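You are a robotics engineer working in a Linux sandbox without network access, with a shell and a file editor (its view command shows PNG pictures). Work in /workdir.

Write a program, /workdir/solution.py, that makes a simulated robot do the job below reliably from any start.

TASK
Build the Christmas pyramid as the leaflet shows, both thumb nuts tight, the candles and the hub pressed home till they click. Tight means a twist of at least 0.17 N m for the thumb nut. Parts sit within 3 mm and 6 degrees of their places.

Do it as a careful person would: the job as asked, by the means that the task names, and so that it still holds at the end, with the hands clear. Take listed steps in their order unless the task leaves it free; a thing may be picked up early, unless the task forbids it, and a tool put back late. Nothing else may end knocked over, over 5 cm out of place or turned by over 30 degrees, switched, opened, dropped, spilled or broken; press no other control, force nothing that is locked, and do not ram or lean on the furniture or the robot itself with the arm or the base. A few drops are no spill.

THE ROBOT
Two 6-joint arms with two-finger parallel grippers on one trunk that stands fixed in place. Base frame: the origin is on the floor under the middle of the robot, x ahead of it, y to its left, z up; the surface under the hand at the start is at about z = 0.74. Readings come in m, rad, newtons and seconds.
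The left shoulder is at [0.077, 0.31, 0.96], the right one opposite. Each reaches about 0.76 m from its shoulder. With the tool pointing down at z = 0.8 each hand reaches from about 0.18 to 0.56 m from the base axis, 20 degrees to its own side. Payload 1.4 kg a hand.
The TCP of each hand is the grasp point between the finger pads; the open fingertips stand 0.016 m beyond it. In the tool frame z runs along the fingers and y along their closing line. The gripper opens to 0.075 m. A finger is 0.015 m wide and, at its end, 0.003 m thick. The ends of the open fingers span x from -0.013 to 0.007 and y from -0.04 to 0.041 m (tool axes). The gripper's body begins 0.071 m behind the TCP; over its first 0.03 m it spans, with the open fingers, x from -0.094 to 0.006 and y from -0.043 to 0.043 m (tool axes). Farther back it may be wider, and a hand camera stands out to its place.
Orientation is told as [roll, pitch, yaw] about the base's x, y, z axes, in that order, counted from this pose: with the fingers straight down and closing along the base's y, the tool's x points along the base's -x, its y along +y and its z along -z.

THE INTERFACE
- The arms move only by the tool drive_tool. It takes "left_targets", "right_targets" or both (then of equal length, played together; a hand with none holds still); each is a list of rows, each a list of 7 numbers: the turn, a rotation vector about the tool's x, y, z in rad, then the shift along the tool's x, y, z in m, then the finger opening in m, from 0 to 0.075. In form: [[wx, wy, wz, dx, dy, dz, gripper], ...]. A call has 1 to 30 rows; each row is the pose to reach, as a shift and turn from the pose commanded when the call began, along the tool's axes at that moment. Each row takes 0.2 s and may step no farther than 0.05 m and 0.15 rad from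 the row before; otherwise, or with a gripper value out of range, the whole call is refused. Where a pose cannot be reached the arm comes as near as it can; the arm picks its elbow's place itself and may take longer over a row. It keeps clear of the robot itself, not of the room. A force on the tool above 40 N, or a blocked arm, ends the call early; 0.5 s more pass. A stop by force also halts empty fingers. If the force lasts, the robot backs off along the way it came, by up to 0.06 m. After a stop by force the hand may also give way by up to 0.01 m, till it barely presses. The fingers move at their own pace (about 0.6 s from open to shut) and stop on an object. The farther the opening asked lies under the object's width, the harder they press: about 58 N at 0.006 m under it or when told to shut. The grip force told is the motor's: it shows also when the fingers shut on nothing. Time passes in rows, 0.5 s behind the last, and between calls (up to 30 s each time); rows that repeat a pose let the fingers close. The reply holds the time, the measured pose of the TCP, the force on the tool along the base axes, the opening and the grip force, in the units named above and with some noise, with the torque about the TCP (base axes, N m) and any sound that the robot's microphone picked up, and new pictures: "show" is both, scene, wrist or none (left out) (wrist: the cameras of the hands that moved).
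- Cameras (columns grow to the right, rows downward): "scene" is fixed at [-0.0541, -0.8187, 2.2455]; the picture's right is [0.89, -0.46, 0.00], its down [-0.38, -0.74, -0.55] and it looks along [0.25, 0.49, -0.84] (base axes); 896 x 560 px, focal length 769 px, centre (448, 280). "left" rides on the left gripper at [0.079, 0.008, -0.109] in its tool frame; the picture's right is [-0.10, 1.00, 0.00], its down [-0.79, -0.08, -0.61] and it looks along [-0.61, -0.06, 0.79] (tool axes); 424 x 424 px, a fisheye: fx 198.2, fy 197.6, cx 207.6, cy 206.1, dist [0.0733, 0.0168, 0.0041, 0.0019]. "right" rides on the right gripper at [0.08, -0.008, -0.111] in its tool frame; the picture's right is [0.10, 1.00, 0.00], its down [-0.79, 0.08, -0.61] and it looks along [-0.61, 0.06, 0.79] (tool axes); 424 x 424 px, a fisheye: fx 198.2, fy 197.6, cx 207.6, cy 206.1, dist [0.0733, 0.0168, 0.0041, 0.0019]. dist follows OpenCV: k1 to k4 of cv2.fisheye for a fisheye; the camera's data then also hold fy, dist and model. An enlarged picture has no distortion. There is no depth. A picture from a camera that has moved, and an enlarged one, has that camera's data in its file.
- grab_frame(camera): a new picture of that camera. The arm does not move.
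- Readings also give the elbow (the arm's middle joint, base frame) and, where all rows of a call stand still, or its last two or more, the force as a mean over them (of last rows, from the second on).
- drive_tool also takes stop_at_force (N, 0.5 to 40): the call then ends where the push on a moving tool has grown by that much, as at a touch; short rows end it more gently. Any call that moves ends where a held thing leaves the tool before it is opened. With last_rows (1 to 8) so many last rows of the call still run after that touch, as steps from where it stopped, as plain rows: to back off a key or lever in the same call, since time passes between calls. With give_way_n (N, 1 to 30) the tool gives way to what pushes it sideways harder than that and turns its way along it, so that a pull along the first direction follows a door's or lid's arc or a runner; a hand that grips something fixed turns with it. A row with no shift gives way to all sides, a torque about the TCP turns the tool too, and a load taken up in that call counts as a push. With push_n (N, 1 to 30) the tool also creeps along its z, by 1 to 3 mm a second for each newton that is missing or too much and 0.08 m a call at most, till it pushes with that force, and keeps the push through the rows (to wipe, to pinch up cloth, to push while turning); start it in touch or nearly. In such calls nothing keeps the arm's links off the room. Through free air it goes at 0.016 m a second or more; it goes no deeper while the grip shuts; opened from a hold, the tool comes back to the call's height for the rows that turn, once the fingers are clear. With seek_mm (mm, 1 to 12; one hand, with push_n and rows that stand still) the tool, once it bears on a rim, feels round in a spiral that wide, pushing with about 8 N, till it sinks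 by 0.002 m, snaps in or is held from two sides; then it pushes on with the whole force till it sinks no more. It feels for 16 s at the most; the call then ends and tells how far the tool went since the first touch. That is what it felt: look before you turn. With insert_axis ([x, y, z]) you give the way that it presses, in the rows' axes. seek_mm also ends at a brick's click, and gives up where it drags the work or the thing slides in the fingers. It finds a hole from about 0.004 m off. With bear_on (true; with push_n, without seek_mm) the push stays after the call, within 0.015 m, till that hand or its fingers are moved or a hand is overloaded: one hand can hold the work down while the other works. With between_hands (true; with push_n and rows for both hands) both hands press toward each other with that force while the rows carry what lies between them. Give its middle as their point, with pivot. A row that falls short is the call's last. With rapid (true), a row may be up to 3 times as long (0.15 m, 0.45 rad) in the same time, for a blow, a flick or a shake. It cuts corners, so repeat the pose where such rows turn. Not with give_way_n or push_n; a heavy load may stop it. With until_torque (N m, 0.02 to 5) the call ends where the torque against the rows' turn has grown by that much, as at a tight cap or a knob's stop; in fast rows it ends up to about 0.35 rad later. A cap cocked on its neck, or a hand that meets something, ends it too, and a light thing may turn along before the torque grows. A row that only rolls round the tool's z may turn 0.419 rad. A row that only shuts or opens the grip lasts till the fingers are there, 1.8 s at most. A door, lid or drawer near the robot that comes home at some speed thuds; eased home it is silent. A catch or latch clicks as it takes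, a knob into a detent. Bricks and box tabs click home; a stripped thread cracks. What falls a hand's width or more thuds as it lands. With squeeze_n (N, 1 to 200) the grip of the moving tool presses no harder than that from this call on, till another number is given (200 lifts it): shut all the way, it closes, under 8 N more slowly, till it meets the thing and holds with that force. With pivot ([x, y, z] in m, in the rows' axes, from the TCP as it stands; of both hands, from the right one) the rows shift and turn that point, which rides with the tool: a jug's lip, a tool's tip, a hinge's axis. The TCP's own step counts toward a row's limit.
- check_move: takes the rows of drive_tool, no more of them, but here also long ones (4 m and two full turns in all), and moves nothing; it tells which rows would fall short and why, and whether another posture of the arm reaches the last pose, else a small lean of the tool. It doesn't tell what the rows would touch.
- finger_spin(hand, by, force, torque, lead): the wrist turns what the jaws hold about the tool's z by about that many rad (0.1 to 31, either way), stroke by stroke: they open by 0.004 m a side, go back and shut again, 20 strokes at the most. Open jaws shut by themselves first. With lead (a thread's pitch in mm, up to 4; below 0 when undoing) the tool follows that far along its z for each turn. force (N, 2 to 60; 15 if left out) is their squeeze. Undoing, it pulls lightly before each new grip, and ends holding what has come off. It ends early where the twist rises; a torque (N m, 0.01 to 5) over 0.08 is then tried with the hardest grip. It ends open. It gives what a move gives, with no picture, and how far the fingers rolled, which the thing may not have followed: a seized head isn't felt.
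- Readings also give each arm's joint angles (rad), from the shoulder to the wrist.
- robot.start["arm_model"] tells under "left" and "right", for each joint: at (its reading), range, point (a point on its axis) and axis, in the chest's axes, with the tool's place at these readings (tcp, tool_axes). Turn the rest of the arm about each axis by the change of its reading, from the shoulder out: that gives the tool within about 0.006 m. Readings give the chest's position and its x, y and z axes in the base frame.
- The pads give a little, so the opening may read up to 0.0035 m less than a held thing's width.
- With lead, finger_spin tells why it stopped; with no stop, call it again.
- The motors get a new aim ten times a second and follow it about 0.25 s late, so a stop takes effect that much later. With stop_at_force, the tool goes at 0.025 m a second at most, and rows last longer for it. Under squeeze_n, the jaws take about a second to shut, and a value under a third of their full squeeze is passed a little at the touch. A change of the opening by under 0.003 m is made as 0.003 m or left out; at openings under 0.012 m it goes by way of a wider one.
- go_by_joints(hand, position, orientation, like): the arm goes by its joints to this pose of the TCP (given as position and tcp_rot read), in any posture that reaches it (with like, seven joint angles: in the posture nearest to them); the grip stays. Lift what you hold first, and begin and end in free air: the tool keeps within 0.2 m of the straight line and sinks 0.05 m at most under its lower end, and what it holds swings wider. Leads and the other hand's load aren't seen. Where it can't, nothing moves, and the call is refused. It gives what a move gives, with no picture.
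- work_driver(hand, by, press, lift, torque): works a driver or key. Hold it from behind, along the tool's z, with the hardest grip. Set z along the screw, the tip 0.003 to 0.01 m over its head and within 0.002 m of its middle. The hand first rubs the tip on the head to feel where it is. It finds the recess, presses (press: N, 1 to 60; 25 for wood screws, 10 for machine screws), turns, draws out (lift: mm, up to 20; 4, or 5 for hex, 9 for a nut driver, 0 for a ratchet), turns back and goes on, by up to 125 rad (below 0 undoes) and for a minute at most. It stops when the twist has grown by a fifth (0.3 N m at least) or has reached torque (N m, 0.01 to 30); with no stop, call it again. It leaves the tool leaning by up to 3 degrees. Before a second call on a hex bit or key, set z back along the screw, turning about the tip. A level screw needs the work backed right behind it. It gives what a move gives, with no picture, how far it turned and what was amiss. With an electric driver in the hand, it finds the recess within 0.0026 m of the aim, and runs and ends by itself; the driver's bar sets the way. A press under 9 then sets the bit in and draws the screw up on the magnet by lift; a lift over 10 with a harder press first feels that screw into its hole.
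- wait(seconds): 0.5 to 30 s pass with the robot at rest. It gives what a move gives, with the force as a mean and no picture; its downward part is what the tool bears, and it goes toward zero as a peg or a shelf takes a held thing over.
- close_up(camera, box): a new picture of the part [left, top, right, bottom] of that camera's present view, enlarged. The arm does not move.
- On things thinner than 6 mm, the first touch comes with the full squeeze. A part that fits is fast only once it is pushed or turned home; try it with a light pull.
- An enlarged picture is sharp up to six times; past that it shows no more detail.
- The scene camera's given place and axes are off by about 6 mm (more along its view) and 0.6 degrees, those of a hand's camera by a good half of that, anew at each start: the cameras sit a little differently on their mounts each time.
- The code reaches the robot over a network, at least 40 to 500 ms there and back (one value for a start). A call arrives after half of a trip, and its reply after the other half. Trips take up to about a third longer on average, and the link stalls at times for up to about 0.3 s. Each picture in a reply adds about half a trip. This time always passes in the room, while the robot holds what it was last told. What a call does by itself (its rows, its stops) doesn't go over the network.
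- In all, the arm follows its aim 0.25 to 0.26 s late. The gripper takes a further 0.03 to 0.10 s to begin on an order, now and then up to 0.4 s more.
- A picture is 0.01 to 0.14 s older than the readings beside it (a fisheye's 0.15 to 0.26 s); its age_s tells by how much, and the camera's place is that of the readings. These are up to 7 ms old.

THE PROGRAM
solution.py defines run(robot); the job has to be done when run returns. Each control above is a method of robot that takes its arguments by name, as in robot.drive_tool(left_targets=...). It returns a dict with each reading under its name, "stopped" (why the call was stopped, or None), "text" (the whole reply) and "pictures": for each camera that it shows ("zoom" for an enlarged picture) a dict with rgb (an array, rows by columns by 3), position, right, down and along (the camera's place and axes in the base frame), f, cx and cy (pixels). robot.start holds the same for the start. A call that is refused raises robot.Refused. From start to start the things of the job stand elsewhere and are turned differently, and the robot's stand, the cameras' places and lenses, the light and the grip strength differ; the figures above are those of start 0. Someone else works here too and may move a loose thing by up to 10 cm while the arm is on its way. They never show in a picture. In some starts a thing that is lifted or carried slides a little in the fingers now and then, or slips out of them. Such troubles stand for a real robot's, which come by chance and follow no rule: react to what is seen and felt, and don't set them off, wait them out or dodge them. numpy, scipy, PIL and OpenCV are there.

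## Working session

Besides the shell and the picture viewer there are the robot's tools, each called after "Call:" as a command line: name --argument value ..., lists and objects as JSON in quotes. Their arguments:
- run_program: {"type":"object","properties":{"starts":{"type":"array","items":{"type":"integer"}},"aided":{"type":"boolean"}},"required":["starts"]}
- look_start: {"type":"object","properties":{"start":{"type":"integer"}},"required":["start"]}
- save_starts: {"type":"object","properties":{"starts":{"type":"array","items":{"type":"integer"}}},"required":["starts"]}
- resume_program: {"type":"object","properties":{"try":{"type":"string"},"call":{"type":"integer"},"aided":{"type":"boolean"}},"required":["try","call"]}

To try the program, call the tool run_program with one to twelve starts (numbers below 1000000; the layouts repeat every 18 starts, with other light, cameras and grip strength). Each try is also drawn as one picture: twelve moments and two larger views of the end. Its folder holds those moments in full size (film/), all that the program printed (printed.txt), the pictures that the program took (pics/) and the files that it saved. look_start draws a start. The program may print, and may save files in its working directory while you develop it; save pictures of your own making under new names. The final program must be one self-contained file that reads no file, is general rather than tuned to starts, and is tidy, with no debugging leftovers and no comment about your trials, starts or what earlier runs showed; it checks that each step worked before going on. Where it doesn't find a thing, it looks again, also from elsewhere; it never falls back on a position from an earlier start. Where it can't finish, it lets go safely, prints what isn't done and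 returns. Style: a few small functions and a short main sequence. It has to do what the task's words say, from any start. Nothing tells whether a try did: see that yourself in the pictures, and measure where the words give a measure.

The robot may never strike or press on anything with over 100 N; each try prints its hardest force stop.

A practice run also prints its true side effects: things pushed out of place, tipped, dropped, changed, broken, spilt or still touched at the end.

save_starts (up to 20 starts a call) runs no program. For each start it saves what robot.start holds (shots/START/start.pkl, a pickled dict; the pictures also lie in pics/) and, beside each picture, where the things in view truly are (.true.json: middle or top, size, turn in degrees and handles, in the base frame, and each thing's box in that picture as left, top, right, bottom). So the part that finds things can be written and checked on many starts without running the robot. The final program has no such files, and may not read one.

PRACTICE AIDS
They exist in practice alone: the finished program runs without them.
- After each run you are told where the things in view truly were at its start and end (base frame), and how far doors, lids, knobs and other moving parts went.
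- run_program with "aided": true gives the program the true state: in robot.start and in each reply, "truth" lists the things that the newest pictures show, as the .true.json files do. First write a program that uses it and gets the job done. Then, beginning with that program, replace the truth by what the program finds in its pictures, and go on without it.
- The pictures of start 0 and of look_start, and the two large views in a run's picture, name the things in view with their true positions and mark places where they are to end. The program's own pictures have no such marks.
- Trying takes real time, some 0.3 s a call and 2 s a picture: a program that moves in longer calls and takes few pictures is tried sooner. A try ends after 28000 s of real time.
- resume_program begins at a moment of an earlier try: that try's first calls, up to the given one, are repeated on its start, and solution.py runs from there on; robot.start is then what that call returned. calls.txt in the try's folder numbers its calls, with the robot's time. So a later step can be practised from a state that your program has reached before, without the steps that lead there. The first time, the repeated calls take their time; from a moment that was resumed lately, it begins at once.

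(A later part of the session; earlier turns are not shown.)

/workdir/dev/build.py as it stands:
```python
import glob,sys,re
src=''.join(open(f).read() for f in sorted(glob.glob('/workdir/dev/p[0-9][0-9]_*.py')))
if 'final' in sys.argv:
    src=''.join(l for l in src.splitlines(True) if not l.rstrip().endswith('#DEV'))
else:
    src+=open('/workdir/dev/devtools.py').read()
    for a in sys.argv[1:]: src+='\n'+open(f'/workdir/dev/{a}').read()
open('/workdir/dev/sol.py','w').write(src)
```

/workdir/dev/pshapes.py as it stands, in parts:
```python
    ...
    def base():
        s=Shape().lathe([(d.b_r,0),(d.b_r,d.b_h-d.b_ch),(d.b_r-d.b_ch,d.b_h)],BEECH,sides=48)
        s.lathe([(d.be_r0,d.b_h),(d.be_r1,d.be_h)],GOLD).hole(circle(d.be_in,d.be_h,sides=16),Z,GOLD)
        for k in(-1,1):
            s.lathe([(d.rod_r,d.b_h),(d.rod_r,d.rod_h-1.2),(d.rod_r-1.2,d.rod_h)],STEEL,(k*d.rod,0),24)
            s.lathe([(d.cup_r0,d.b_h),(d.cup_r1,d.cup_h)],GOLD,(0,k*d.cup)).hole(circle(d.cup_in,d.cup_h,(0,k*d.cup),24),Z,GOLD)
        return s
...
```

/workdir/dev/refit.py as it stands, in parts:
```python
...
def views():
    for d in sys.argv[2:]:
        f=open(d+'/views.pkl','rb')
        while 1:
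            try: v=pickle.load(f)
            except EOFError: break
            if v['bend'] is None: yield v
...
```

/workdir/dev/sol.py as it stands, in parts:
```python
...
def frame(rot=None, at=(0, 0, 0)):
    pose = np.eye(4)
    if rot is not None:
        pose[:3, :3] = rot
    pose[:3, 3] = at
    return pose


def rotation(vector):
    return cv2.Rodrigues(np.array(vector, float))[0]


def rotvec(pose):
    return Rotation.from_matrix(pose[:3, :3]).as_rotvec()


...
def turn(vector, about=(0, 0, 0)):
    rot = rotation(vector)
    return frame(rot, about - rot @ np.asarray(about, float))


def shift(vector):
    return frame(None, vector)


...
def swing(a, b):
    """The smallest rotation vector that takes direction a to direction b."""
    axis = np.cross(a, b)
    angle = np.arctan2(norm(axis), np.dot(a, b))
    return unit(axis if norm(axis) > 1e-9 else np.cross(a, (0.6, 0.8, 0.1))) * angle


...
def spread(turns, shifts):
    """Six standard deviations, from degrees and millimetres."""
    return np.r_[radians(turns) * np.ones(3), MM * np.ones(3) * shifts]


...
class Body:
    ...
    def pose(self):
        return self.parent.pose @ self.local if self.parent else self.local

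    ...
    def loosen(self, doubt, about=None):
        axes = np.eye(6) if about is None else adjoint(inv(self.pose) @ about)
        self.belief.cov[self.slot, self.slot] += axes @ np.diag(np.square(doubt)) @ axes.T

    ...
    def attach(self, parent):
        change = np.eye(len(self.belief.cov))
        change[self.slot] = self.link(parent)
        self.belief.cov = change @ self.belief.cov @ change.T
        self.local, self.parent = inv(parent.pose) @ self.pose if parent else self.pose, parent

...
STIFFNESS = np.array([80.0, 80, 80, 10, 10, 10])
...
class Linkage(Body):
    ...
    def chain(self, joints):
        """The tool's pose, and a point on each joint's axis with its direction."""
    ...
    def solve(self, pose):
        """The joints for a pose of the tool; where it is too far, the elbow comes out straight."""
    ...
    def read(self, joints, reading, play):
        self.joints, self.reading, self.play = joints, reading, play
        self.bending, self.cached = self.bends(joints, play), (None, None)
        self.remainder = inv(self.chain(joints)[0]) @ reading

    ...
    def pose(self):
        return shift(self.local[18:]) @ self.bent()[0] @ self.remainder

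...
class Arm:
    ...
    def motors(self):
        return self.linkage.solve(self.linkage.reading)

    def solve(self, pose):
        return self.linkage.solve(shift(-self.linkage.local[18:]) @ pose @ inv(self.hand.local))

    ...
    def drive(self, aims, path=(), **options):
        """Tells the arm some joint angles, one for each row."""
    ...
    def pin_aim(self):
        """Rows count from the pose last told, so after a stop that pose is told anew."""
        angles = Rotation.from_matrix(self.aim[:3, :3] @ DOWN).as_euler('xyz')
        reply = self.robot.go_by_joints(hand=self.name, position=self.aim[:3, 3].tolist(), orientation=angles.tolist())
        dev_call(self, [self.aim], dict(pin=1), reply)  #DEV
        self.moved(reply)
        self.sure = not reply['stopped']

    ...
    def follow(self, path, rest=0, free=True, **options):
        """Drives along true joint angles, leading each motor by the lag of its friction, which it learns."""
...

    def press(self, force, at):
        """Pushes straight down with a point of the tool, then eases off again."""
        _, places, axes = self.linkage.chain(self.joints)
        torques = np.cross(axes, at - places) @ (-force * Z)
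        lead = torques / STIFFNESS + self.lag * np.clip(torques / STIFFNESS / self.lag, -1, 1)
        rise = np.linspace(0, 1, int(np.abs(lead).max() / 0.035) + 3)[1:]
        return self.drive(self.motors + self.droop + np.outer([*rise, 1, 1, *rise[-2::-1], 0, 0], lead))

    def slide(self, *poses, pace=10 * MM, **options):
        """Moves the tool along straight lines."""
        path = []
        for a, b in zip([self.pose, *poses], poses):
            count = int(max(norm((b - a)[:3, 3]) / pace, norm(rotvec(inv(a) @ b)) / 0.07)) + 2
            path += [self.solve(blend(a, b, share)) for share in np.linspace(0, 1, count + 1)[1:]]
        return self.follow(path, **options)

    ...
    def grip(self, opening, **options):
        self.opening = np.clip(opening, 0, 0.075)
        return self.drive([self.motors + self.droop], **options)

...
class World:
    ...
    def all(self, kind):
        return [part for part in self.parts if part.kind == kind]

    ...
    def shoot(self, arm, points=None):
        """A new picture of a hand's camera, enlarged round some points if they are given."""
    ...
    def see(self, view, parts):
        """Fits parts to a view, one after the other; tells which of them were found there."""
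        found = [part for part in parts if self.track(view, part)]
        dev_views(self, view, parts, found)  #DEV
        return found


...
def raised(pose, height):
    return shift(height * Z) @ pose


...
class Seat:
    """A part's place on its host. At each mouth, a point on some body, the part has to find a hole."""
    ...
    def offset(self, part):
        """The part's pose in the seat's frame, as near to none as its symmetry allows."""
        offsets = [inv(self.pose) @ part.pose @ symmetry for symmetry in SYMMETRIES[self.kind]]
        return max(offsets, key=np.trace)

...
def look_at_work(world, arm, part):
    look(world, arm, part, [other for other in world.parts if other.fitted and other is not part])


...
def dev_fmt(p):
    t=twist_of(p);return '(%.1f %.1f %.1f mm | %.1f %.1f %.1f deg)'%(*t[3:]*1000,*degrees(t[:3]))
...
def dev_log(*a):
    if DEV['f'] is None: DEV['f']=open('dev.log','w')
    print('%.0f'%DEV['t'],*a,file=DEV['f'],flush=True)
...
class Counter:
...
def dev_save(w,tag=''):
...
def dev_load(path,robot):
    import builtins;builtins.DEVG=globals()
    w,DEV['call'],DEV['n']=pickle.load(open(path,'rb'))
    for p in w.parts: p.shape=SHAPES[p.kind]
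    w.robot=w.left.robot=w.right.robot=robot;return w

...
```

View /tmp/m.png

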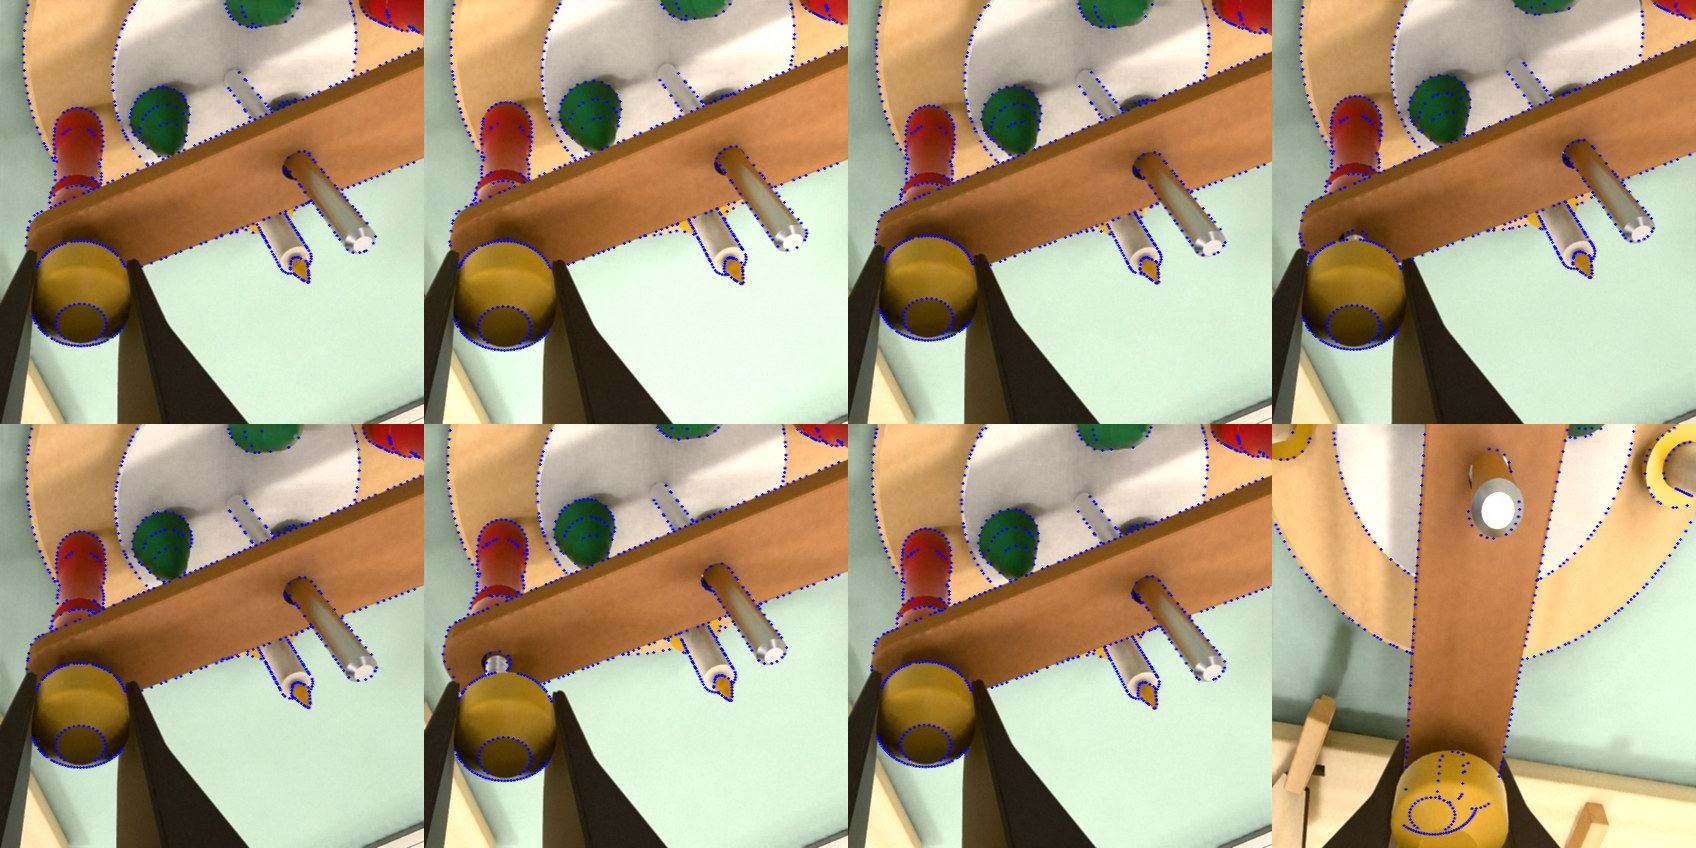

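```bash
cd /workdir/runs/015_start3; grep -E "drive|miss" dev.log | cut -c1-200 | head -34; tail -8 calls.txt | cut -c1-300; export PYTHONPATH=$PYTHONPATH:/workdir/dev; python3 - <<'E'
from sol import *
for f in('w0165','w0177'):
    w=dev_load(f+'.pkl',None);a=w.right;print(a.lag*1000,a.droop*1000,a.motors,a.linkage.local*1000,a.linkage.play)
E
```

```text
261   drive r 19  at [ 545.8 -144.6  813.4] aim-at [-2.32  3.6  -4.99] F [-8.9, -2.1, -0.2] w 38.9 0.0 
261      miss [ 2.  0. 10. 10.  4. -0.] [ 1.  1. -1. -1. -1.  1.] [5.05 0.92 2.79]
263   drive r 5  at [ 536.4 -145.8  784.3] aim-at [3.89 0.64 7.82] F [14.5, 2.7, -1.7] w 38.9 0.1 
263      miss [ -2.  -1. -21.  14.  -0.   1.] [ 1. -1.  1. -1.  1.  1.] [-2.73  0.32 -5.38]
265   drive r 3  at [ 538.8 -145.5  775.3] aim-at [-1.22 -1.14 -5.83] F [-9.0, -3.7, 2.0] w 38.9 0.1 
265      miss [-0. -8.  7. -7.  2. -0.] [ 0.5  1.   1.  -1.   1.   1. ] [-1.04  0.19 -1.79]
266   drive r 1 {'squeeze_n': 40} at [ 538.3 -146.4  775.3] aim-at [0.64 1.14 0.21] F [-14.4, -3.2, 0.3] w 24.1 20.1 
268   drive r 6  at [ 534.8 -147.   798.2] aim-at [ 4.95  1.94 14.8 ] F [-8.1, -2.5, -2.3] w 23.8 34.3 
268      miss [ -1.  -6. -16.   9.  -2.   2.] [ 0.6 -1.  -1.   1.   0.3 -0.2] [-3.16 -0.72 -7.1 ]
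271   drive r 10  at [414.6 -47.9 895.7] aim-at [-2.38 -1.52  6.13] F [7.0, 3.3, 0.8] w 23.8 34.2 
271      miss [ -1. -10.   5.  -8.  -2.   0.] [ 1. -1.  1.  1.  1. -1.] [-1.27 -0.48 -3.07]
272   drive r 3  at [415.9 -49.4 887.6] aim-at [0.67 0.47 4.37] F [4.6, 3.3, 0.5] w 23.8 34.2 
272      miss [  1.  -7.  10. -10.   1.  -0.] [-1. -1.  1. -1. -1. -1.] [-0.59  0.32 -0.55]
275   drive r 7  at [417.4 -50.3 877.5] aim-at [-0.59 -2.3  -8.76] F [1.1, 0.3, 2.2] w 23.8 34.8 
275      miss [ 2.  5. -1.  0.  2.  1.] [-1.   1.   1.  -1.   0.4 -1. ] [ 0.4  -0.56  1.6 ]
277   drive r 3  at [417.1 -51.  880.8] aim-at [ 0.42 -1.31  3.67] F [-7.6, -3.4, -2.2] w 23.8 34.5 
277      miss [ -0. -12.  -3.   7.  -0.  -2.] [ 0.3  1.  -1.   1.   1.  -1. ] [ 0.25 -0.2  -5.67]
279   drive r 8  at [418.1 -51.9 876.3] aim-at [-1.01 -1.66 -7.37] F [7.8, 5.0, 6.2] w 23.8 34.9 
279      miss [  1.  -8.  16. -14.  -0.   4.] [-0.5  1.   1.  -1.   0.4 -1. ] [ 0.16 -0.09  0.33]
281   drive r 4  at [417.5 -52.3 884.3] aim-at [ 3.19 -0.33 11.05] F [5.2, 2.8, -1.2] w 23.8 34.9 
281      miss [-0. -3. -6.  5. -0. -2.] [-0.6 -1.  -1.   1.   0.5  1. ] [-0.61 -0.18 -2.64]
284   drive r 7  at [418.2 -52.9 876.1] aim-at [-0.05 -2.28 -7.68] F [-2.5, -1.0, 1.2] w 23.8 34.7 
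284      miss [ 1.  1.  2. -3. -0. -1.] [-1.   1.   1.  -1.   0.5 -0.1] [ 0.04 -0.41  0.71]
286   drive r 4  at [419.8 -54.8 886.7] aim-at [1.34 0.04 9.21] F [6.4, 4.7, -1.1] w 23.8 34.0 
286      miss [  0.  -4.   5.  -2. -12.   3.] [-0.9 -1.  -1.   1.   0.9 -1. ] [ 1.58 -1.62 -0.68]
288   drive r 8  at [416.9 -56.8 876.5] aim-at [-1.13  0.02 -7.59] F [7.7, 4.9, 4.5] w 23.8 34.7 
288      miss [-0.  1.  4. -7. -4.  0.] [-1.  1.  1. -1. -1. -1.] [-0.42 -0.38  1.36]
324   drive r 1 {'by': 6.28, 'lead': 1} at [409.8 -66.7 847.8] aim-at [ 5.97  9.92 21.11] F [0.9, 0.5, -0.4] w 23.4 15.7 the arm has no room for the strokes fingers rolled: 0.75 strokes: 4 stopped: th
172 283.8 s drive_tool
173 283.9 s close_up
174 285.6 s drive_tool
175 285.8 s close_up
176 288.4 s drive_tool
177 288.6 s close_up
178 324.1 s finger_spin
179 324.3 s close_up
[ 3.79 12.47 10.25  8.71  9.63  6.33] [ 0.29 -1.33 -1.39  0.38  0.07  0.22] [0.52 0.77 1.17 1.19 1.56 1.  ] [  0.54 -17.89  -7.15  11.72   1.52  62.61   0.     1.5    1.25  13.67   8.9    0.     2.73   0.34  -0.24   0.8    2.4    2.3    0.8   -2.33   0.94] [-1.   -0.8   1.   -1.   -0.65 -1.  ]
[ 3.79 12.47 10.25  8.71  9.63  6.33] [ 0.29 -1.33 -1.39  0.38  0.07  0.22] [0.51 0.76 1.19 1.18 1.57 0.98] [  0.58 -16.75  -6.45  10.41   2.03  63.13   0.     1.5    1.14  12.88   8.49   0.     2.78   0.73   1.05   1.16   2.4    1.28   0.48  -2.07   1.12] [-0.94  0.99  1.   -1.    0.44 -1.  ]
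```

```bash
cd /workdir/runs/014_start3; grep -E "drive|miss" dev.log | cut -c1-170 | sed -n '50,110p'
```

```text
88   drive l 13  at [426.1 301.3 831.6] aim-at [-3.15  1.3  -3.02] F [0.6, -0.7, 1.0] w 26.0 0.0 
88      miss [ -1. -10.   2.   8.  -0.  -2.] [-1.  1.  1. -1. -1. -1.] [ 1.6  -0.51 -3.34]
90   drive l 6  at [424.6 301.  801.1] aim-at [-3.22 -0.32 -6.35] F [0.1, 0.8, 1.3] w 26.0 0.0 
90      miss [1. 1. 1. 0. 5. 3.] [ 1.   1.   1.  -1.   1.   0.4] [0.71 0.19 0.65]
92   drive l 4  at [423.9 300.7 787. ] aim-at [-3.17 -1.9  -6.31] F [-0.3, 0.6, 3.6] w 26.0 0.0 
92      miss [ 4.  4. -4.  3.  5.  7.] [ 1.  1.  1. -1.  1.  1.] [0.32 0.61 0.58]
93   drive l 1 {'squeeze_n': 40} at [423.5 300.3 786.4] aim-at [0.7  0.48 1.03] F [2.2, 0.0, -0.3] w 10.8 39.6 
95   drive l 6  at [423.7 300.9 813.9] aim-at [ 3.41 -0.09  9.66] F [0.2, -0.5, -2.0] w 10.6 39.4 
95      miss [ 2. -7. -1.  3.  0.  0.] [-0.  -1.  -1.   1.   0.2 -0.3] [-0.32  0.11 -2.75]
101   drive l 23  at [479.3  12.3 827.3] aim-at [-3.04 -1.83 -7.67] F [2.2, -1.5, 1.1] w 10.6 39.0 
101      miss [ -0.   8. -16.  13.   3.  -2.] [ 1.  1.  1. -1. -1.  1.] [-0.16 -0.76  0.16]
103   drive l 4  at [480.5  11.2 818.7] aim-at [-1.9  -1.32 -7.6 ] F [-0.8, 1.4, 0.7] w 10.6 38.6 
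103      miss [-1.  5.  3.  2.  0. -0.] [ 0.5  1.  -1.  -1.  -1.  -1. ] [ 1.8  -1.3   3.19]
106   drive l 9  at [477.8  12.7 804.7] aim-at [-1.23  0.91 -9.41] F [0.6, -1.3, 0.7] w 10.6 39.6 
106      miss [ -1.   8. -11.   3.   1.   4.] [-0.1  1.   1.  -1.  -0.7 -1. ] [-1.14  0.07  1.07]
107   drive l 3  at [479.2  13.7 802.2] aim-at [ -0.53   2.38 -12.46] F [-5.5, 2.5, 2.8] w 10.6 38.7 
107      miss [ 2. 10. -5. -3.  1.  3.] [-0.7  1.   1.  -1.   0.3  1. ] [-0.47 -0.04  3.74]
111   drive l 15  at [478.5  13.3 801.6] aim-at [0.91 0.54 1.25] F [3.0, -2.1, 0.5] w 10.6 38.8  heard: snap
112   drive l 1  at [477.   14.2 799.5] aim-at [ 1.72 -0.76  2.75] F [3.2, -2.1, -0.3] w 20.7 0.1 
115   drive l 7  at [478.2  18.1 842.7] aim-at [ 2.75  0.24 10.71] F [9.3, -6.1, -1.2] w 20.7 0.0 
115      miss [  2.   9. -38.  25.  -1.   0.] [-1.  -0.4 -1.   1.   0.1 -1. ] [-0.93  1.7  -4.96]
120   drive l 11  at [422.1 223.6 830.6] aim-at [2.73 2.45 5.8 ] F [4.7, -1.0, -1.1] w 25.6 0.0 
120      miss [ 2. -0. -7.  6. -1. -1.] [-1. -1.  1. -1.  1. -1.] [-0.43  1.05 -1.72]
122   drive l 6  at [425.4 221.4 799.8] aim-at [-3.64  0.62 -5.67] F [0.2, 0.4, 1.5] w 25.6 0.1 
122      miss [ 2. -5.  8. -3.  3.  3.] [-1.  1.  1. -1. -1.  1.] [ 1.63 -0.04 -0.01]
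124   drive l 3  at [421.9 219.9 785.7] aim-at [-2.22 -0.92 -5.16] F [-6.2, 2.7, 1.9] w 25.6 0.0 
124      miss [-0. -1. -3. -1. -2. -1.] [ 1.   1.   1.  -1.   0.3 -1. ] [-1.17  0.4  -0.78]
126   drive l 1 {'squeeze_n': 40} at [421.4 219.9 785.6] aim-at [1.   0.06 1.04] F [-5.8, 1.1, 0.0] w 10.6 35.5 
128   drive l 6  at [421.1 220.1 814.3] aim-at [ 4.31 -0.55  9.41] F [-1.8, 0.6, -2.6] w 10.6 35.5 
128      miss [ 1. -1. -5.  4.  0. -1.] [ 0.1 -1.  -1.   1.   0.3  0.1] [-0.91  0.14 -1.61]
135   drive l 34  at [370.4   5.6 880.4] aim-at [-13.4   14.95 -60.24] F [4.8, -4.9, 2.6] w 10.6 34.8 
136   drive l 34  at [357.1  19.8 827.7] aim-at [-0.1   0.75 -7.54] F [0.7, 0.5, 1.7] w 10.6 35.0 
136      miss [ -4.  12. -16.   8.  -6.   1.] [ 1.  1.  1. -1.  1. -1.] [-1.28  0.21  1.48]
138   drive l 4  at [359.9  18.3 815.7] aim-at [-0.42  0.86 -6.26] F [1.6, -2.8, 1.0] w 10.6 35.7 
138      miss [ 1. -2.  7. -6. -0. -3.] [-1.  1. -0. -1. -1.  1.] [ 0.57 -0.04  0.73]
141   drive l 8  at [358.1  17.1 802.9] aim-at [-2.09  1.13 -7.18] F [0.5, -0.6, 1.7] w 10.6 35.2 
141      miss [-1. -4.  7. -9.  1.  2.] [ 0.4  1.   1.  -1.  -1.  -1. ] [0.03 0.38 0.15]
142   drive l 2  at [358.1  16.9 802.4] aim-at [ -2.38   1.39 -11.37] F [2.8, -3.6, 5.4] w 10.6 35.3 
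142      miss [ -0.   6.   9. -18.  -2.   1.] [ 0.8  1.   1.  -1.   0.6 -0. ] [-0.01  0.06  4.69]
146   drive l 13  at [358.2  17.8 801.7] aim-at [ 0.29 -1.02  1.81] F [-0.4, 1.3, 0.4] w 10.6 35.2  heard: snap
147   drive l 1  at [358.4  18.1 801.7] aim-at [ 0.19 -0.42  1.11] F [-0.7, 2.1, -0.4] w 20.7 0.1 
150   drive l 8  at [358.   16.6 847.5] aim-at [-0.22 -4.32 11.54] F [-0.3, 0.7, -2.0] w 20.7 0.1 
150      miss [ 3. -5. -2.  1.  0.  0.] [ 1. -1. -1.  1. -0.  1.] [ 0.01  1.04 -2.47]
158   drive l 24  at [479.8 207.4 852.6] aim-at [-0.91 -0.33 -6.44] F [-0.6, -0.2, 1.9] w 33.8 0.0 
158      miss [ 4. -1.  1. -6.  4. -0.] [-1.  1.  1. -1. -1.  1.] [-0.84  1.36 -0.56]
160   drive l 5  at [490.4 204.6 832.9] aim-at [ 4.42 -1.36 -0.53] F [-3.9, 1.1, 0.6] w 33.8 0.0 
160      miss [ 1. -5.  1. -4.  1.  1.] [ 1.  1. -1. -1.  1. -1.] [-0.65  1.08 -2.01]
162   drive l 3  at [497.  202.9 821.3] aim-at [ 4.3  -2.56 -0.86] F [-7.8, 1.6, -0.2] w 33.8 0.0 
162      miss [ 3. -4.  3. -7.  0. -1.] [ 1.  1. -1. -1.  1. -1.] [-0.64  1.28 -1.42]
162   drive l 1 {'squeeze_n': 40} at [497.3 203.4 821.4] aim-at [ 0.72 -0.62  1.56] F [-7.1, 2.2, 0.4] w 18.0 33.7 
164   drive l 6  at [497.2 203.  849.8] aim-at [ 2.87 -0.66 11.51] F [-0.4, 1.3, -3.7] w 17.8 34.4 
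164      miss [-2. -5.  1. -1. -2. -0.] [ 0.5 -1.  -1.   1.   0.4  0.1] [-0.09  0.1  -1.79]
168   drive l 13  at [418.8 -42.3 956.3] aim-at [-1.41 -2.1  -2.57] F [-4.7, 6.1, -2.3] w 17.8 34.3 
168      miss [ 2.  1. -4.  0. -2. -2.] [ 1.  1. -1.  1.  1.  1.] [ 0.4   1.49 -0.94]
170   drive l 3  at [417.7 -41.5 948. ] aim-at [-0.76 -2.61  7.33] F [5.4, -5.2, 1.2] w 17.8 34.4 
170      miss [ 1. -1.  3. -4. -0. -3.] [ 0.2 -1.   1.  -1.  -1.   1. ] [-0.36 -0.17  0.43]
172   drive l 7  at [418.5 -41.2 938.9] aim-at [-0.18 -1.2   4.38] F [7.9, -8.7, 2.2] w 17.8 35.0 
172      miss [ 0. -0. 10. -9. -0. -1.] [-0.1 -0.9  1.  -1.  -1.  -0. ] [ 0.09 -0.56  2.54]
177   drive l 17  at [419.5 -44.1 850.4] aim-at [ -2.11   4.18 -10.56] F [-1.5, 1.8, 0.8] w 17.8 34.6 
177      miss [-4.  3.  6.  4. -2. -1.] [-0.1  1.   1.  -1.  -0.6 -1. ] [ 2.21 -2.46  3.69]
179   drive l 5  at [418.3 -45.7 838.3] aim-at [ -2.13   3.05 -12.79] F [0.6, 0.2, 2.2] w 17.8 34.0 
```

```bash
cd /workdir/dev
cat > x5.py <<'E'
exec(open('/workdir/dev/x4.py').read().split('def run')[0])
def roll_path(arm,at,angle,sink=0,step=.12):
    n=int(abs(angle)/step)+2
    return [arm.solve(raised(turn(-Z*angle*s,at)@arm.pose,-sink*min(1,s*n/2))) for s in np.linspace(0,1,n+1)[1:]]
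def run(robot):
    w=dev_load('/workdir/runs/015_start3/w0165.pkl',Counter(robot));arm=w.right;part=arm.held
    seat=max([Seat('nut',w.base,shift([x,0,.1116]),12.4) for x in(.062,-.062)],key=lambda s:-s.pose[1,3])
    part.attach(w.base);arm.held=None;part.fitted=True;total=0
    for i in range(16):
        arm.grip(0,squeeze_n=15)
        a=1.8-arm.motors[5] if 0 else arm.motors[5]+1.8
        j0=arm.motors[5]
        try: arm.follow(roll_path(arm,part.middle,a if arm.side>0 else 1.8-j0,.002),free=False,until_torque=.12);stop=0
        except Trouble as e: stop=1
        total+=abs(arm.motors[5]-j0);dev_log('TURNED',total,arm.reply['right_wrist_torque'],arm.lead*1000)
        if not arm.sure: arm.pin_aim()
        arm.grip(.038)
        part.loosen(spread(1,(.5,.5,1)));w.base.loosen(spread((.1,.1,2),(2,2,.1)))
        look_at_work(w,arm,part);dev_log('SPUN',dev_fmt(seat.offset(part)),dev_fmt(w.base.pose),dev_fmt(inv(arm.pose)@part.pose));dev_save(w,'spun')
        if stop: break
        grasp=lambda: frame(swing_down(arm.pose),part.middle+.010*Z)
        swing_down=lambda p: rotation(swing(p[:3,2],-Z))@p[:3,:3]
        arm.slide(grasp(),free=False)
        arm.follow(roll_path(arm,part.middle,-1.8-arm.motors[5]))
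        look_at_work(w,arm,part);arm.slide(grasp(),free=False)
E
python3 build.py x5.py && cp sol.py ../solution.py
```

```text
(no output)
```

Call:
resume_program --try "015_start3" --call 165

```text
start 3: the program ran to its end; ended at 551 s after 102 calls; force stops 0; side effects: none; picture: runs/016_start3/film.png
truly, at the start (base frame, m): pyramid base middle [0.418, 0.012, 0.802], turned -91.0 degrees; turntable middle [0.535, 0.305, 0.813], turned -90.0 degrees; column middle [0.497, 0.2, 0.789], turned -90.0 degrees; column middle [0.563, 0.2, 0.789], turned -90.0 degrees; cross bar middle [0.331, 0.363, 0.761], turned -76.0 degrees; vane middle [0.338, -0.137, 0.762], turned -112.0 degrees; vane middle [0.334, -0.273, 0.762], turned -96.0 degrees; vane middle [0.412, -0.178, 0.762], turned -96.0 degrees; vane middle [0.402, -0.28, 0.762], turned -96.0 degrees; vane middle [0.48, -0.185, 0.762], turned -96.0 degrees; vane middle [0.47, -0.287, 0.762], turned -96.0 degrees; thumb nut middle [0.541, -0.148, 0.768], turned -141.0 degrees; battery candle middle [0.425, 0.3, 0.776], turned -90.0 degrees; thumb nut middle [0.586, -0.209, 0.768], turned -104.0 degrees; battery candle middle [0.425, 0.22, 0.776], turned -90.0 degrees; vane hub middle [0.573, -0.314, 0.781], turned -110.0 degrees
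truly, at the end (base frame, m): pyramid base middle [0.464, -0.05, 0.802], turned -178.0 degrees; turntable middle [0.464, -0.05, 0.825], turned 153.0 degrees; column middle [0.402, -0.051, 0.799], turned 174.0 degrees; column middle [0.525, -0.048, 0.799], turned 174.0 degrees; cross bar middle [0.463, -0.05, 0.847], turned -178.0 degrees; vane middle [0.338, -0.138, 0.762], turned -112.0 degrees; vane middle [0.334, -0.273, 0.762], turned -96.0 degrees; vane middle [0.412, -0.179, 0.762], turned -96.0 degrees; vane middle [0.402, -0.28, 0.762], turned -96.0 degrees; vane middle [0.48, -0.185, 0.762], turned -96.0 degrees; vane middle [0.47, -0.287, 0.762], turned -96.0 degrees; thumb nut middle [0.402, -0.051, 0.864], turned 154.0 degrees; battery candle middle [0.465, -0.112, 0.791], turned -104.0 degrees; thumb nut middle [0.586, -0.209, 0.768], turned -104.0 degrees; battery candle middle [0.462, 0.012, 0.791], turned 55.0 degrees; vane hub middle [0.573, -0.314, 0.781], turned -110.0 degrees
```

```bash
cd /workdir/runs/016_start3; grep -E "TURNED|SPUN|until|SAVED" dev.log | cut -c1-260
```

```text
280   drive r 8 {'until_torque': 0.12} at [414.2 -48.3 876.6] aim-at [-0.27  2.18  0.96] F [9.1, 3.3, 1.8] w 24.1 19.1 
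280 TURNED 0.7987515766198241 [-0.07, 0.3, 0.09] [ 6.73 -6.27  6.05 -8.16  4.69 10.92]
282 SPUN (-0.9 0.0 6.5 mm | -0.5 0.7 -0.7 deg) (417.0 10.3 740.1 mm | 0.0 0.0 -90.8 deg) (0.6 0.4 19.1 mm | 45.8 -173.4 -1.5 deg)
282 SAVED call 169 spun
305   drive r 30 {'until_torque': 0.12} at [415.5 -51.7 875.7] aim-at [ 2.13 -1.39  2.03] F [4.5, 2.2, 1.7] w 24.0 15.2 
305 TURNED 3.995738259384305 [-0.08, -0.07, 0.06] [ -3.42 -14.12  14.63 -14.07   4.54  17.49]
306 SPUN (-0.5 0.0 5.2 mm | -0.9 1.0 -0.6 deg) (417.0 8.7 740.1 mm | 0.0 0.1 -91.3 deg) (0.7 1.0 19.3 mm | 63.2 -166.5 -1.7 deg)
306 SAVED call 178 spun
327   drive r 30 {'until_torque': 0.12} at [415.1 -52.7 876.5] aim-at [ 3.86 -1.79  3.34] F [3.8, 2.5, 1.8] w 24.0 16.0 
327 TURNED 7.177530782375644 [0.07, -0.04, 0.11] [ -5.17 -15.5   11.19 -15.25   7.16  13.72]
328 SPUN (-0.5 -0.1 4.7 mm | -1.0 0.9 -1.3 deg) (417.7 8.1 740.1 mm | 0.1 0.2 -92.1 deg) (0.2 0.3 21.8 mm | 65.8 -165.7 -1.2 deg)
328 SAVED call 186 spun
348   drive r 30 {'until_torque': 0.12} at [412.3 -53.9 872.3] aim-at [ 7.49 -0.32  3.36] F [4.4, 4.3, 2.5] w 23.7 14.3 
348 TURNED 10.364837546188351 [-0.15, 0.05, 0.07] [ -3.29 -14.1    7.83 -28.63  14.88  10.61]
349 SPUN (-0.5 0.0 4.4 mm | -0.7 0.7 -0.9 deg) (415.9 8.1 740.1 mm | 0.1 0.2 -94.3 deg) (2.0 0.3 17.7 mm | 68.1 -165.2 -0.2 deg)
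349 SAVED call 194 spun
370   drive r 30 {'until_torque': 0.12} at [409.4 -53.1 874.3] aim-at [ 4.83 -0.61  3.99] F [-1.5, -0.5, -0.1] w 24.0 15.5 
370 TURNED 13.550443088067714 [-0.02, -0.13, 0.08] [ -5.02 -10.22   0.14 -10.24   4.39   9.64]
371 SPUN (-0.4 -0.1 3.8 mm | -0.6 0.5 -0.9 deg) (415.3 7.9 740.2 mm | 0.1 0.3 -95.8 deg) (0.8 0.2 19.7 mm | 70.8 -164.4 -0.7 deg)
371 SAVED call 202 spun
392   drive r 30 {'until_torque': 0.12} at [407.9 -53.  876.6] aim-at [ 2.72 -0.45  3.57] F [9.4, 5.5, 0.8] w 23.8 15.8 
392 TURNED 16.738931498953015 [-0.15, 0.19, 0.08] [ -3.22 -11.01   3.36  -7.52   2.06   6.74]
393 SPUN (-0.3 -0.0 3.4 mm | -0.2 0.0 -1.6 deg) (415.6 7.5 740.2 mm | 0.1 0.2 -97.1 deg) (0.5 0.9 22.4 mm | 74.0 -163.9 0.0 deg)
393 SAVED call 210 spun
414   drive r 30 {'until_torque': 0.12} at [406.1 -52.2 876.7] aim-at [ 4.53 -0.76  4.02] F [7.9, 5.1, 1.2] w 24.4 9.5 
414 TURNED 19.918120468441824 [-0.13, -0.01, 0.1] [ -5.01 -16.8   10.7  -20.08   4.46   7.7 ]
414 SPUN (-0.2 -0.1 2.8 mm | -0.2 -0.1 -2.0 deg) (415.6 7.4 740.2 mm | 0.1 0.2 -98.5 deg) (-0.6 0.0 23.4 mm | -77.0 162.5 -0.7 deg)
414 SAVED call 218 spun
437   drive r 30 {'until_torque': 0.12} at [406.  -53.8 875.6] aim-at [ 4.   -1.61  3.6 ] F [0.7, 1.4, 0.6] w 23.7 15.6 
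437 TURNED 23.097670261221285 [0.02, -0.15, 0.09] [ -5.74 -18.57  15.02 -19.7    5.57  14.55]
438 SPUN (-0.2 -0.1 2.3 mm | -0.3 -0.1 -2.4 deg) (415.8 6.9 740.3 mm | 0.1 0.3 -99.5 deg) (0.9 1.0 22.9 mm | 79.2 -160.6 -0.2 deg)
438 SAVED call 226 spun
461   drive r 30 {'until_torque': 0.12} at [405.2 -53.  875.4] aim-at [2.07 0.54 4.61] F [4.9, 2.1, 0.2] w 24.3 9.9 
461 TURNED 26.283857453673406 [-0.1, 0.01, 0.12] [ -3.88 -15.48   7.96 -10.43  -6.65  11.17]
463 SPUN (-0.2 -0.1 1.7 mm | -0.3 -0.0 -2.5 deg) (416.7 6.6 740.3 mm | 0.1 0.3 -100.7 deg) (0.3 1.4 22.8 mm | 80.8 -160.3 0.1 deg)
463 SAVED call 234 spun
485   drive r 30 {'until_torque': 0.12} at [404.  -51.9 873.5] aim-at [1.15 0.12 5.31] F [2.8, 1.9, 0.8] w 23.8 14.2 
485 TURNED 29.460593260016115 [-0.03, -0.12, 0.03] [ -1.53 -19.33  10.25  -7.68  -1.16  13.67]
486 SPUN (-0.1 -0.1 1.2 mm | -0.2 0.1 -2.5 deg) (418.1 7.2 740.3 mm | 0.1 0.3 -103.1 deg) (0.1 0.3 21.2 mm | -84.6 158.7 -0.2 deg)
486 SAVED call 242 spun
508   drive r 30 {'until_torque': 0.12} at [403.3 -51.  874.4] aim-at [ 1.52 -0.18  4.77] F [2.3, 0.7, -1.3] w 24.1 16.0 
508 TURNED 32.64371827805469 [-0.02, -0.17, 0.12] [ -3.57 -14.69   5.35  -3.89  -3.67  11.84]
509 SPUN (-0.2 -0.1 0.6 mm | -0.2 0.2 -2.6 deg) (418.4 7.2 740.3 mm | 0.0 0.3 -104.3 deg) (0.0 0.0 23.1 mm | -86.3 157.9 0.1 deg)
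509 SAVED call 250 spun
530   drive r 30 {'until_torque': 0.12} at [401.  -51.7 874.1] aim-at [ 3.62 -1.15  4.54] F [6.1, 3.6, 0.1] w 23.7 13.4 
530 TURNED 35.815762849611964 [-0.03, 0.09, 0.09] [ -3.82 -17.54   8.99 -11.36   7.09  20.45]
531 SPUN (-0.2 -0.2 0.0 mm | -0.0 0.2 -3.0 deg) (420.0 5.8 740.3 mm | 0.0 0.3 -107.6 deg) (0.6 0.2 23.3 mm | 92.2 -154.2 0.2 deg)
531 SAVED call 258 spun
549   drive r 30 {'until_torque': 0.12} at [405.6 -48.9 878.2] aim-at [-3.28 -4.26  4.09] F [-0.4, -0.2, 0.2] w 23.7 15.0 stopped in row 16 (right hand): the torque grew by the amount asked; the commanded pose is now the measured one stopped in row 16 (right h
549 TURNED 37.4215180042822 [0.04, -0.11, -0.06] [0. 0. 0. 0. 0. 0.]
551 SPUN (0.3 0.2 -0.5 mm | -0.1 -0.2 -2.9 deg) (419.9 8.0 740.4 mm | 0.0 0.2 -108.4 deg) (1.7 0.1 27.0 mm | -176.3 35.0 0.6 deg)
551 SAVED call 267 spun
```

```bash
cd /workdir/dev; python3 - <<'E'
s=open('p06_arm.py').read()
a=s.index("    def press(self");b=s.index("    def slide(self")
s=s[:a]+'''    def bearing(self, joints, force, at):
        """How far the aim must lead each joint for a point of the tool to push down with a force."""
        _, places, axes = self.linkage.chain(joints)
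        return np.cross(axes, at - places) @ (-force * Z) / STIFFNESS

    def press(self, force, at):
        """Pushes straight down with a point of the tool, then eases off again."""
        lead = self.bearing(self.joints, force, at)
        lead += np.clip(lead, -self.lag, self.lag)
        rise = np.linspace(0, 1, int(np.abs(lead).max() / 0.035) + 3)[1:]
        return self.drive(self.motors + self.droop + np.outer([*rise, 1, 1, *rise[-2::-1], 0, 0], lead))

'''+s[b:]
open('p06_arm.py','w').write(s)
E
cat > x6.py <<'E'
exec(open('/workdir/dev/x5.py').read().split('def run')[0].replace("exec(open('/workdir/dev/x4.py').read().split('","")if 0 else open('/workdir/dev/x4.py').read().split('def run')[0])
def roll_path(arm,at,angle,sink=0,step=.12):
    n=int(abs(angle)/step)+2
    return [arm.solve(raised(turn(-Z*angle*s,at)@arm.pose,-sink*min(1,s*n/2))) for s in np.linspace(0,1,n+1)[1:]]
def run(robot):
    w=dev_load('/workdir/runs/016_start3/w0258.pkl',Counter(robot));arm=w.right;part=[p for p in w.all('nut') if p.fitted][0]
    swing_down=lambda p: rotation(swing(p[:3,2],-Z))@p[:3,:3]
    grasp=lambda: frame(swing_down(arm.pose),part.middle+.008*Z)
    arm.slide(grasp(),free=False);arm.follow(roll_path(arm,part.middle,-.8-arm.motors[5]))
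    look_at_work(w,arm,part);arm.slide(grasp(),free=False);arm.grip(0,squeeze_n=40);dev_save(w,'gripped')
    P0=arm.pose;at=part.middle;q0=arm.motors-arm.joints;j0=arm.motors[5];y0=rotvec(w.base.pose)[2]
    aim=lambda a,f: (q:=arm.solve(turn(-Z*a,at)@P0))+q0+arm.droop+arm.bearing(q,f,at)
    arm.drive([aim(0,f) for f in(5,10,15,20,20)])
    for a in np.arange(.06,1.6,.06):
        r=arm.drive([aim(a,20)]*2)
        w.base.loosen(spread((.1,.1,2),(2,2,.1)),shift(at));arm.hand.loosen(spread(.3,1))
        w.see(w.shoot(arm,w.all('bar')[0].cloud),[w.base,w.all('bar')[0]])
        dev_log('TW %.2f j6 %.3f lead %.3f base %.3f'%(a,arm.motors[5]-j0,arm.lead[5],rotvec(w.base.pose)[2]-y0),r['right_wrist_torque'],r['right_force'],r['right_gripper_force'],'crack' in r['text'],dev_fmt(inv(P0)@arm.pose))
    arm.drive([arm.motors+arm.droop]*3) if 0 else None
E
python3 build.py x6.py && cp sol.py ../solution.py
```

```text
(no output)
```

Call:
resume_program --try "016_start3" --call 258

```text
start 3: the program ran to its end; ended at 579 s after 58 calls; force stops 0; side effects: pyramid nut0 is still touched; pyramid bridge is still touched; picture: runs/017_start3/film.png
truly, at the start (base frame, m): pyramid base middle [0.418, 0.012, 0.802], turned -91.0 degrees; turntable middle [0.535, 0.305, 0.813], turned -90.0 degrees; column middle [0.497, 0.2, 0.789], turned -90.0 degrees; column middle [0.563, 0.2, 0.789], turned -90.0 degrees; cross bar middle [0.331, 0.363, 0.761], turned -76.0 degrees; vane middle [0.338, -0.137, 0.762], turned -112.0 degrees; vane middle [0.334, -0.273, 0.762], turned -96.0 degrees; vane middle [0.412, -0.178, 0.762], turned -96.0 degrees; vane middle [0.402, -0.28, 0.762], turned -96.0 degrees; vane middle [0.48, -0.185, 0.762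], turned -96.0 degrees; vane middle [0.47, -0.287, 0.762], turned -96.0 degrees; thumb nut middle [0.541, -0.148, 0.768], turned -141.0 degrees; battery candle middle [0.425, 0.3, 0.776], turned -90.0 degrees; thumb nut middle [0.586, -0.209, 0.768], turned -104.0 degrees; battery candle middle [0.425, 0.22, 0.776], turned -90.0 degrees; vane hub middle [0.573, -0.314, 0.781], turned -110.0 degrees
truly, at the end (base frame, m): pyramid base middle [0.419, 0.006, 0.802], turned -108.0 degrees; turntable middle [0.419, 0.007, 0.825], turned -137.0 degrees; column middle [0.4, -0.052, 0.799], turned -116.0 degrees; column middle [0.439, 0.065, 0.799], turned -115.0 degrees; cross bar middle [0.42, 0.006, 0.847], turned -108.0 degrees; vane middle [0.338, -0.137, 0.762], turned -112.0 degrees; vane middle [0.334, -0.273, 0.762], turned -96.0 degrees; vane middle [0.412, -0.178, 0.762], turned -96.0 degrees; vane middle [0.402, -0.28, 0.762], turned -96.0 degrees; vane middle [0.48, -0.185, 0.762], turned -96.0 degrees; vane middle [0.47, -0.287, 0.762], turned -96.0 degrees; thumb nut middle [0.4, -0.052, 0.864], turned 166.0 degrees; battery candle middle [0.478, -0.013, 0.791], turned -34.0 degrees; thumb nut middle [0.586, -0.209, 0.768], turned -104.0 degrees; battery candle middle [0.36, 0.026, 0.791], turned 125.0 degrees; vane hub middle [0.573, -0.314, 0.781], turned -110.0 degrees
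```

```bash
cd /workdir/runs/017_start3; grep -E "TW|heard|SAVED" dev.log | cut -c1-200
```

```text
540 SAVED call 263 gripped
543 TW 0.06 j6 0.032 lead 0.022 base -0.006 [-0.03, 0.16, 0.12] [-1.6, -2.4, 15.0] 35.0 False (-0.9 1.0 0.1 mm | -0.1 -0.1 1.8 deg)
544 TW 0.12 j6 0.085 lead 0.024 base -0.005 [0.03, 0.09, 0.12] [-2.4, -2.2, 16.4] 35.4 False (-1.4 1.8 0.1 mm | 0.3 0.1 4.9 deg)
546 TW 0.18 j6 0.135 lead 0.027 base -0.008 [-0.05, 0.1, 0.14] [-3.6, -3.2, 16.9] 35.5 False (-1.2 1.7 -0.1 mm | 0.3 0.0 8.1 deg)
547 TW 0.24 j6 0.197 lead 0.019 base -0.007 [-0.03, 0.19, 0.08] [-4.1, -3.0, 15.5] 34.1 False (-1.2 2.1 1.1 mm | 0.2 0.1 12.0 deg)
548 TW 0.30 j6 0.246 lead 0.025 base -0.010 [-0.05, 0.17, 0.19] [-2.1, -2.4, 16.1] 33.8 False (-1.1 2.1 1.4 mm | 0.2 0.1 15.1 deg)
550 TW 0.36 j6 0.295 lead 0.030 base -0.011 [-0.02, 0.15, 0.14] [-4.1, -3.1, 16.6] 33.8 False (-1.1 2.0 1.5 mm | 0.0 0.2 18.2 deg)
551 TW 0.42 j6 0.346 lead 0.034 base -0.011 [0.04, 0.1, 0.17] [-2.6, -3.0, 16.5] 33.4 False (-1.4 2.2 1.5 mm | -0.1 0.5 21.4 deg)
553 TW 0.48 j6 0.412 lead 0.022 base -0.012 [0.09, 0.03, 0.14] [-0.8, -0.9, 17.7] 32.9 False (-0.6 2.9 1.4 mm | -0.1 0.6 25.5 deg)
554 TW 0.54 j6 0.459 lead 0.029 base -0.012 [-0.12, -0.02, 0.12] [0.2, 0.1, 17.4] 32.5 False (-0.6 3.0 1.6 mm | -0.1 0.6 28.5 deg)
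556 TW 0.60 j6 0.518 lead 0.025 base -0.013 [-0.14, 0.1, 0.13] [1.5, 2.2, 19.0] 33.1 False (-0.8 3.4 1.8 mm | -0.0 0.5 32.1 deg)
557 TW 0.66 j6 0.579 lead 0.017 base -0.009 [0.03, 0.05, 0.1] [-0.3, 0.2, 18.3] 32.7 False (-0.8 3.4 2.1 mm | -0.1 0.5 36.0 deg)
558 TW 0.72 j6 0.632 lead 0.020 base -0.007 [0.0, 0.04, 0.09] [-1.1, -1.4, 17.3] 32.8 False (-0.8 3.5 1.7 mm | 0.0 0.4 39.4 deg)
560 TW 0.78 j6 0.686 lead 0.019 base -0.010 [0.02, -0.04, 0.1] [-0.3, 1.0, 19.8] 32.6 False (-0.9 3.7 2.0 mm | 0.1 0.5 42.8 deg)
561 TW 0.84 j6 0.742 lead 0.016 base -0.011 [-0.11, -0.06, 0.1] [2.3, 2.4, 18.5] 32.6 False (-0.7 3.3 1.9 mm | -0.0 0.5 46.4 deg)
563 TW 0.90 j6 0.796 lead 0.017 base -0.010 [0.01, -0.02, 0.09] [1.3, 1.7, 19.4] 32.9 False (-0.3 3.5 2.0 mm | -0.0 0.6 49.8 deg)
564 TW 0.96 j6 0.850 lead 0.019 base -0.010 [0.08, 0.0, 0.12] [-0.6, -0.6, 17.3] 32.7 False (-0.4 3.7 1.9 mm | -0.0 0.6 53.1 deg)
566 TW 1.02 j6 0.903 lead 0.021 base -0.008 [0.12, -0.12, 0.12] [2.3, 1.3, 19.9] 32.5 False (-0.5 3.4 1.9 mm | -0.1 0.6 56.5 deg)
567 TW 1.08 j6 0.955 lead 0.024 base -0.007 [0.14, -0.05, 0.14] [1.3, 1.0, 18.8] 33.0 False (-0.5 3.3 1.9 mm | -0.1 0.7 59.8 deg)
569 TW 1.14 j6 1.009 lead 0.025 base -0.007 [0.04, -0.15, 0.12] [1.0, 1.2, 20.7] 32.6 False (-0.5 3.2 1.9 mm | -0.3 0.7 63.2 deg)
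570 TW 1.20 j6 1.069 lead 0.020 base -0.009 [0.07, -0.08, 0.17] [2.5, 1.7, 18.2] 33.2 False (-0.8 3.3 2.0 mm | -0.2 0.5 66.9 deg)
571 TW 1.26 j6 1.118 lead 0.026 base -0.007 [-0.06, -0.02, 0.15] [2.8, 2.1, 19.7] 33.1 False (-0.8 3.3 1.9 mm | -0.4 0.6 70.0 deg)
573 TW 1.32 j6 1.179 lead 0.021 base -0.007 [-0.01, 0.04, 0.17] [1.7, -0.2, 18.4] 32.9 False (-1.0 3.5 2.0 mm | -0.3 0.4 73.7 deg)
574 TW 1.38 j6 1.232 lead 0.024 base -0.008 [0.29, -0.1, 0.13] [1.0, -0.9, 18.9] 32.8 False (-1.5 3.5 1.9 mm | -0.3 0.6 76.9 deg)
576 TW 1.44 j6 1.287 lead 0.025 base -0.007 [0.14, -0.08, 0.15] [3.2, 0.4, 18.9] 33.2 False (-1.2 3.5 1.9 mm | -0.2 0.6 80.4 deg)
577 TW 1.50 j6 1.346 lead 0.021 base -0.007 [-0.09, 0.03, 0.11] [-0.1, 0.6, 18.6] 32.8 False (-1.0 3.5 2.1 mm | -0.2 0.2 84.0 deg)
579 TW 1.56 j6 1.398 lead 0.026 base -0.008 [0.07, -0.08, 0.14] [1.4, 0.2, 18.4] 33.4 False (-1.1 3.4 2.0 mm | -0.3 0.3 87.2 deg)
```

```bash
cd /workdir/dev; python3 - <<'E'
s=open('x6.py').read();a=s.index("    arm.slide(grasp(),free=False);arm.follow")
s=s[:a].replace(".008*Z",".0115*Z")+'''    for stroke in range(3):
        arm.slide(grasp(),free=False);arm.follow(roll_path(arm,part.middle,-1.5-arm.motors[5]))
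        look_at_work(w,arm,part);arm.slide(grasp(),free=False);arm.grip(0,squeeze_n=50);dev_save(w,'gripped')
        P0=arm.pose;at=part.middle;q0=arm.motors-arm.joints;j0=arm.motors[5];y0=rotvec(w.base.pose)[2]
        aim=lambda a,f: (q:=arm.solve(turn(-Z*a,at)@P0))+q0+arm.droop+arm.bearing(q,f,at)
        arm.drive([aim(0,f) for f in(5,10,15,20,20)])
        for a in np.arange(.12,3.1,.12):
            r=arm.drive([aim(a,20)])
            w.base.loosen(spread((.1,.1,3),(2,2,.1)),shift(at));arm.hand.loosen(spread(.3,1))
            if int(a/.12+.5)%3==0: w.see(w.shoot(arm,w.all('bar')[0].cloud),[w.base,w.all('bar')[0]])
            dev_log('TW %.2f j6 %.3f lead %.3f base %.3f'%(a,arm.motors[5]-j0,arm.lead[5],rotvec(w.base.pose)[2]-y0),r['right_wrist_torque'],r['right_force'],r['right_gripper_force'],'crack' in r['text'],dev_fmt(inv(P0)@arm.pose))
            if abs(rotvec(w.base.pose)[2]-y0)>.4: return
        arm.drive([aim(a,f) for f in(15,10,5,0)]);arm.grip(.038);look_at_work(w,arm,part)
'''
open('x6.py','w').write(s)
E
python3 build.py x6.py && cp sol.py ../solution.py
```

```text
(no output)
```

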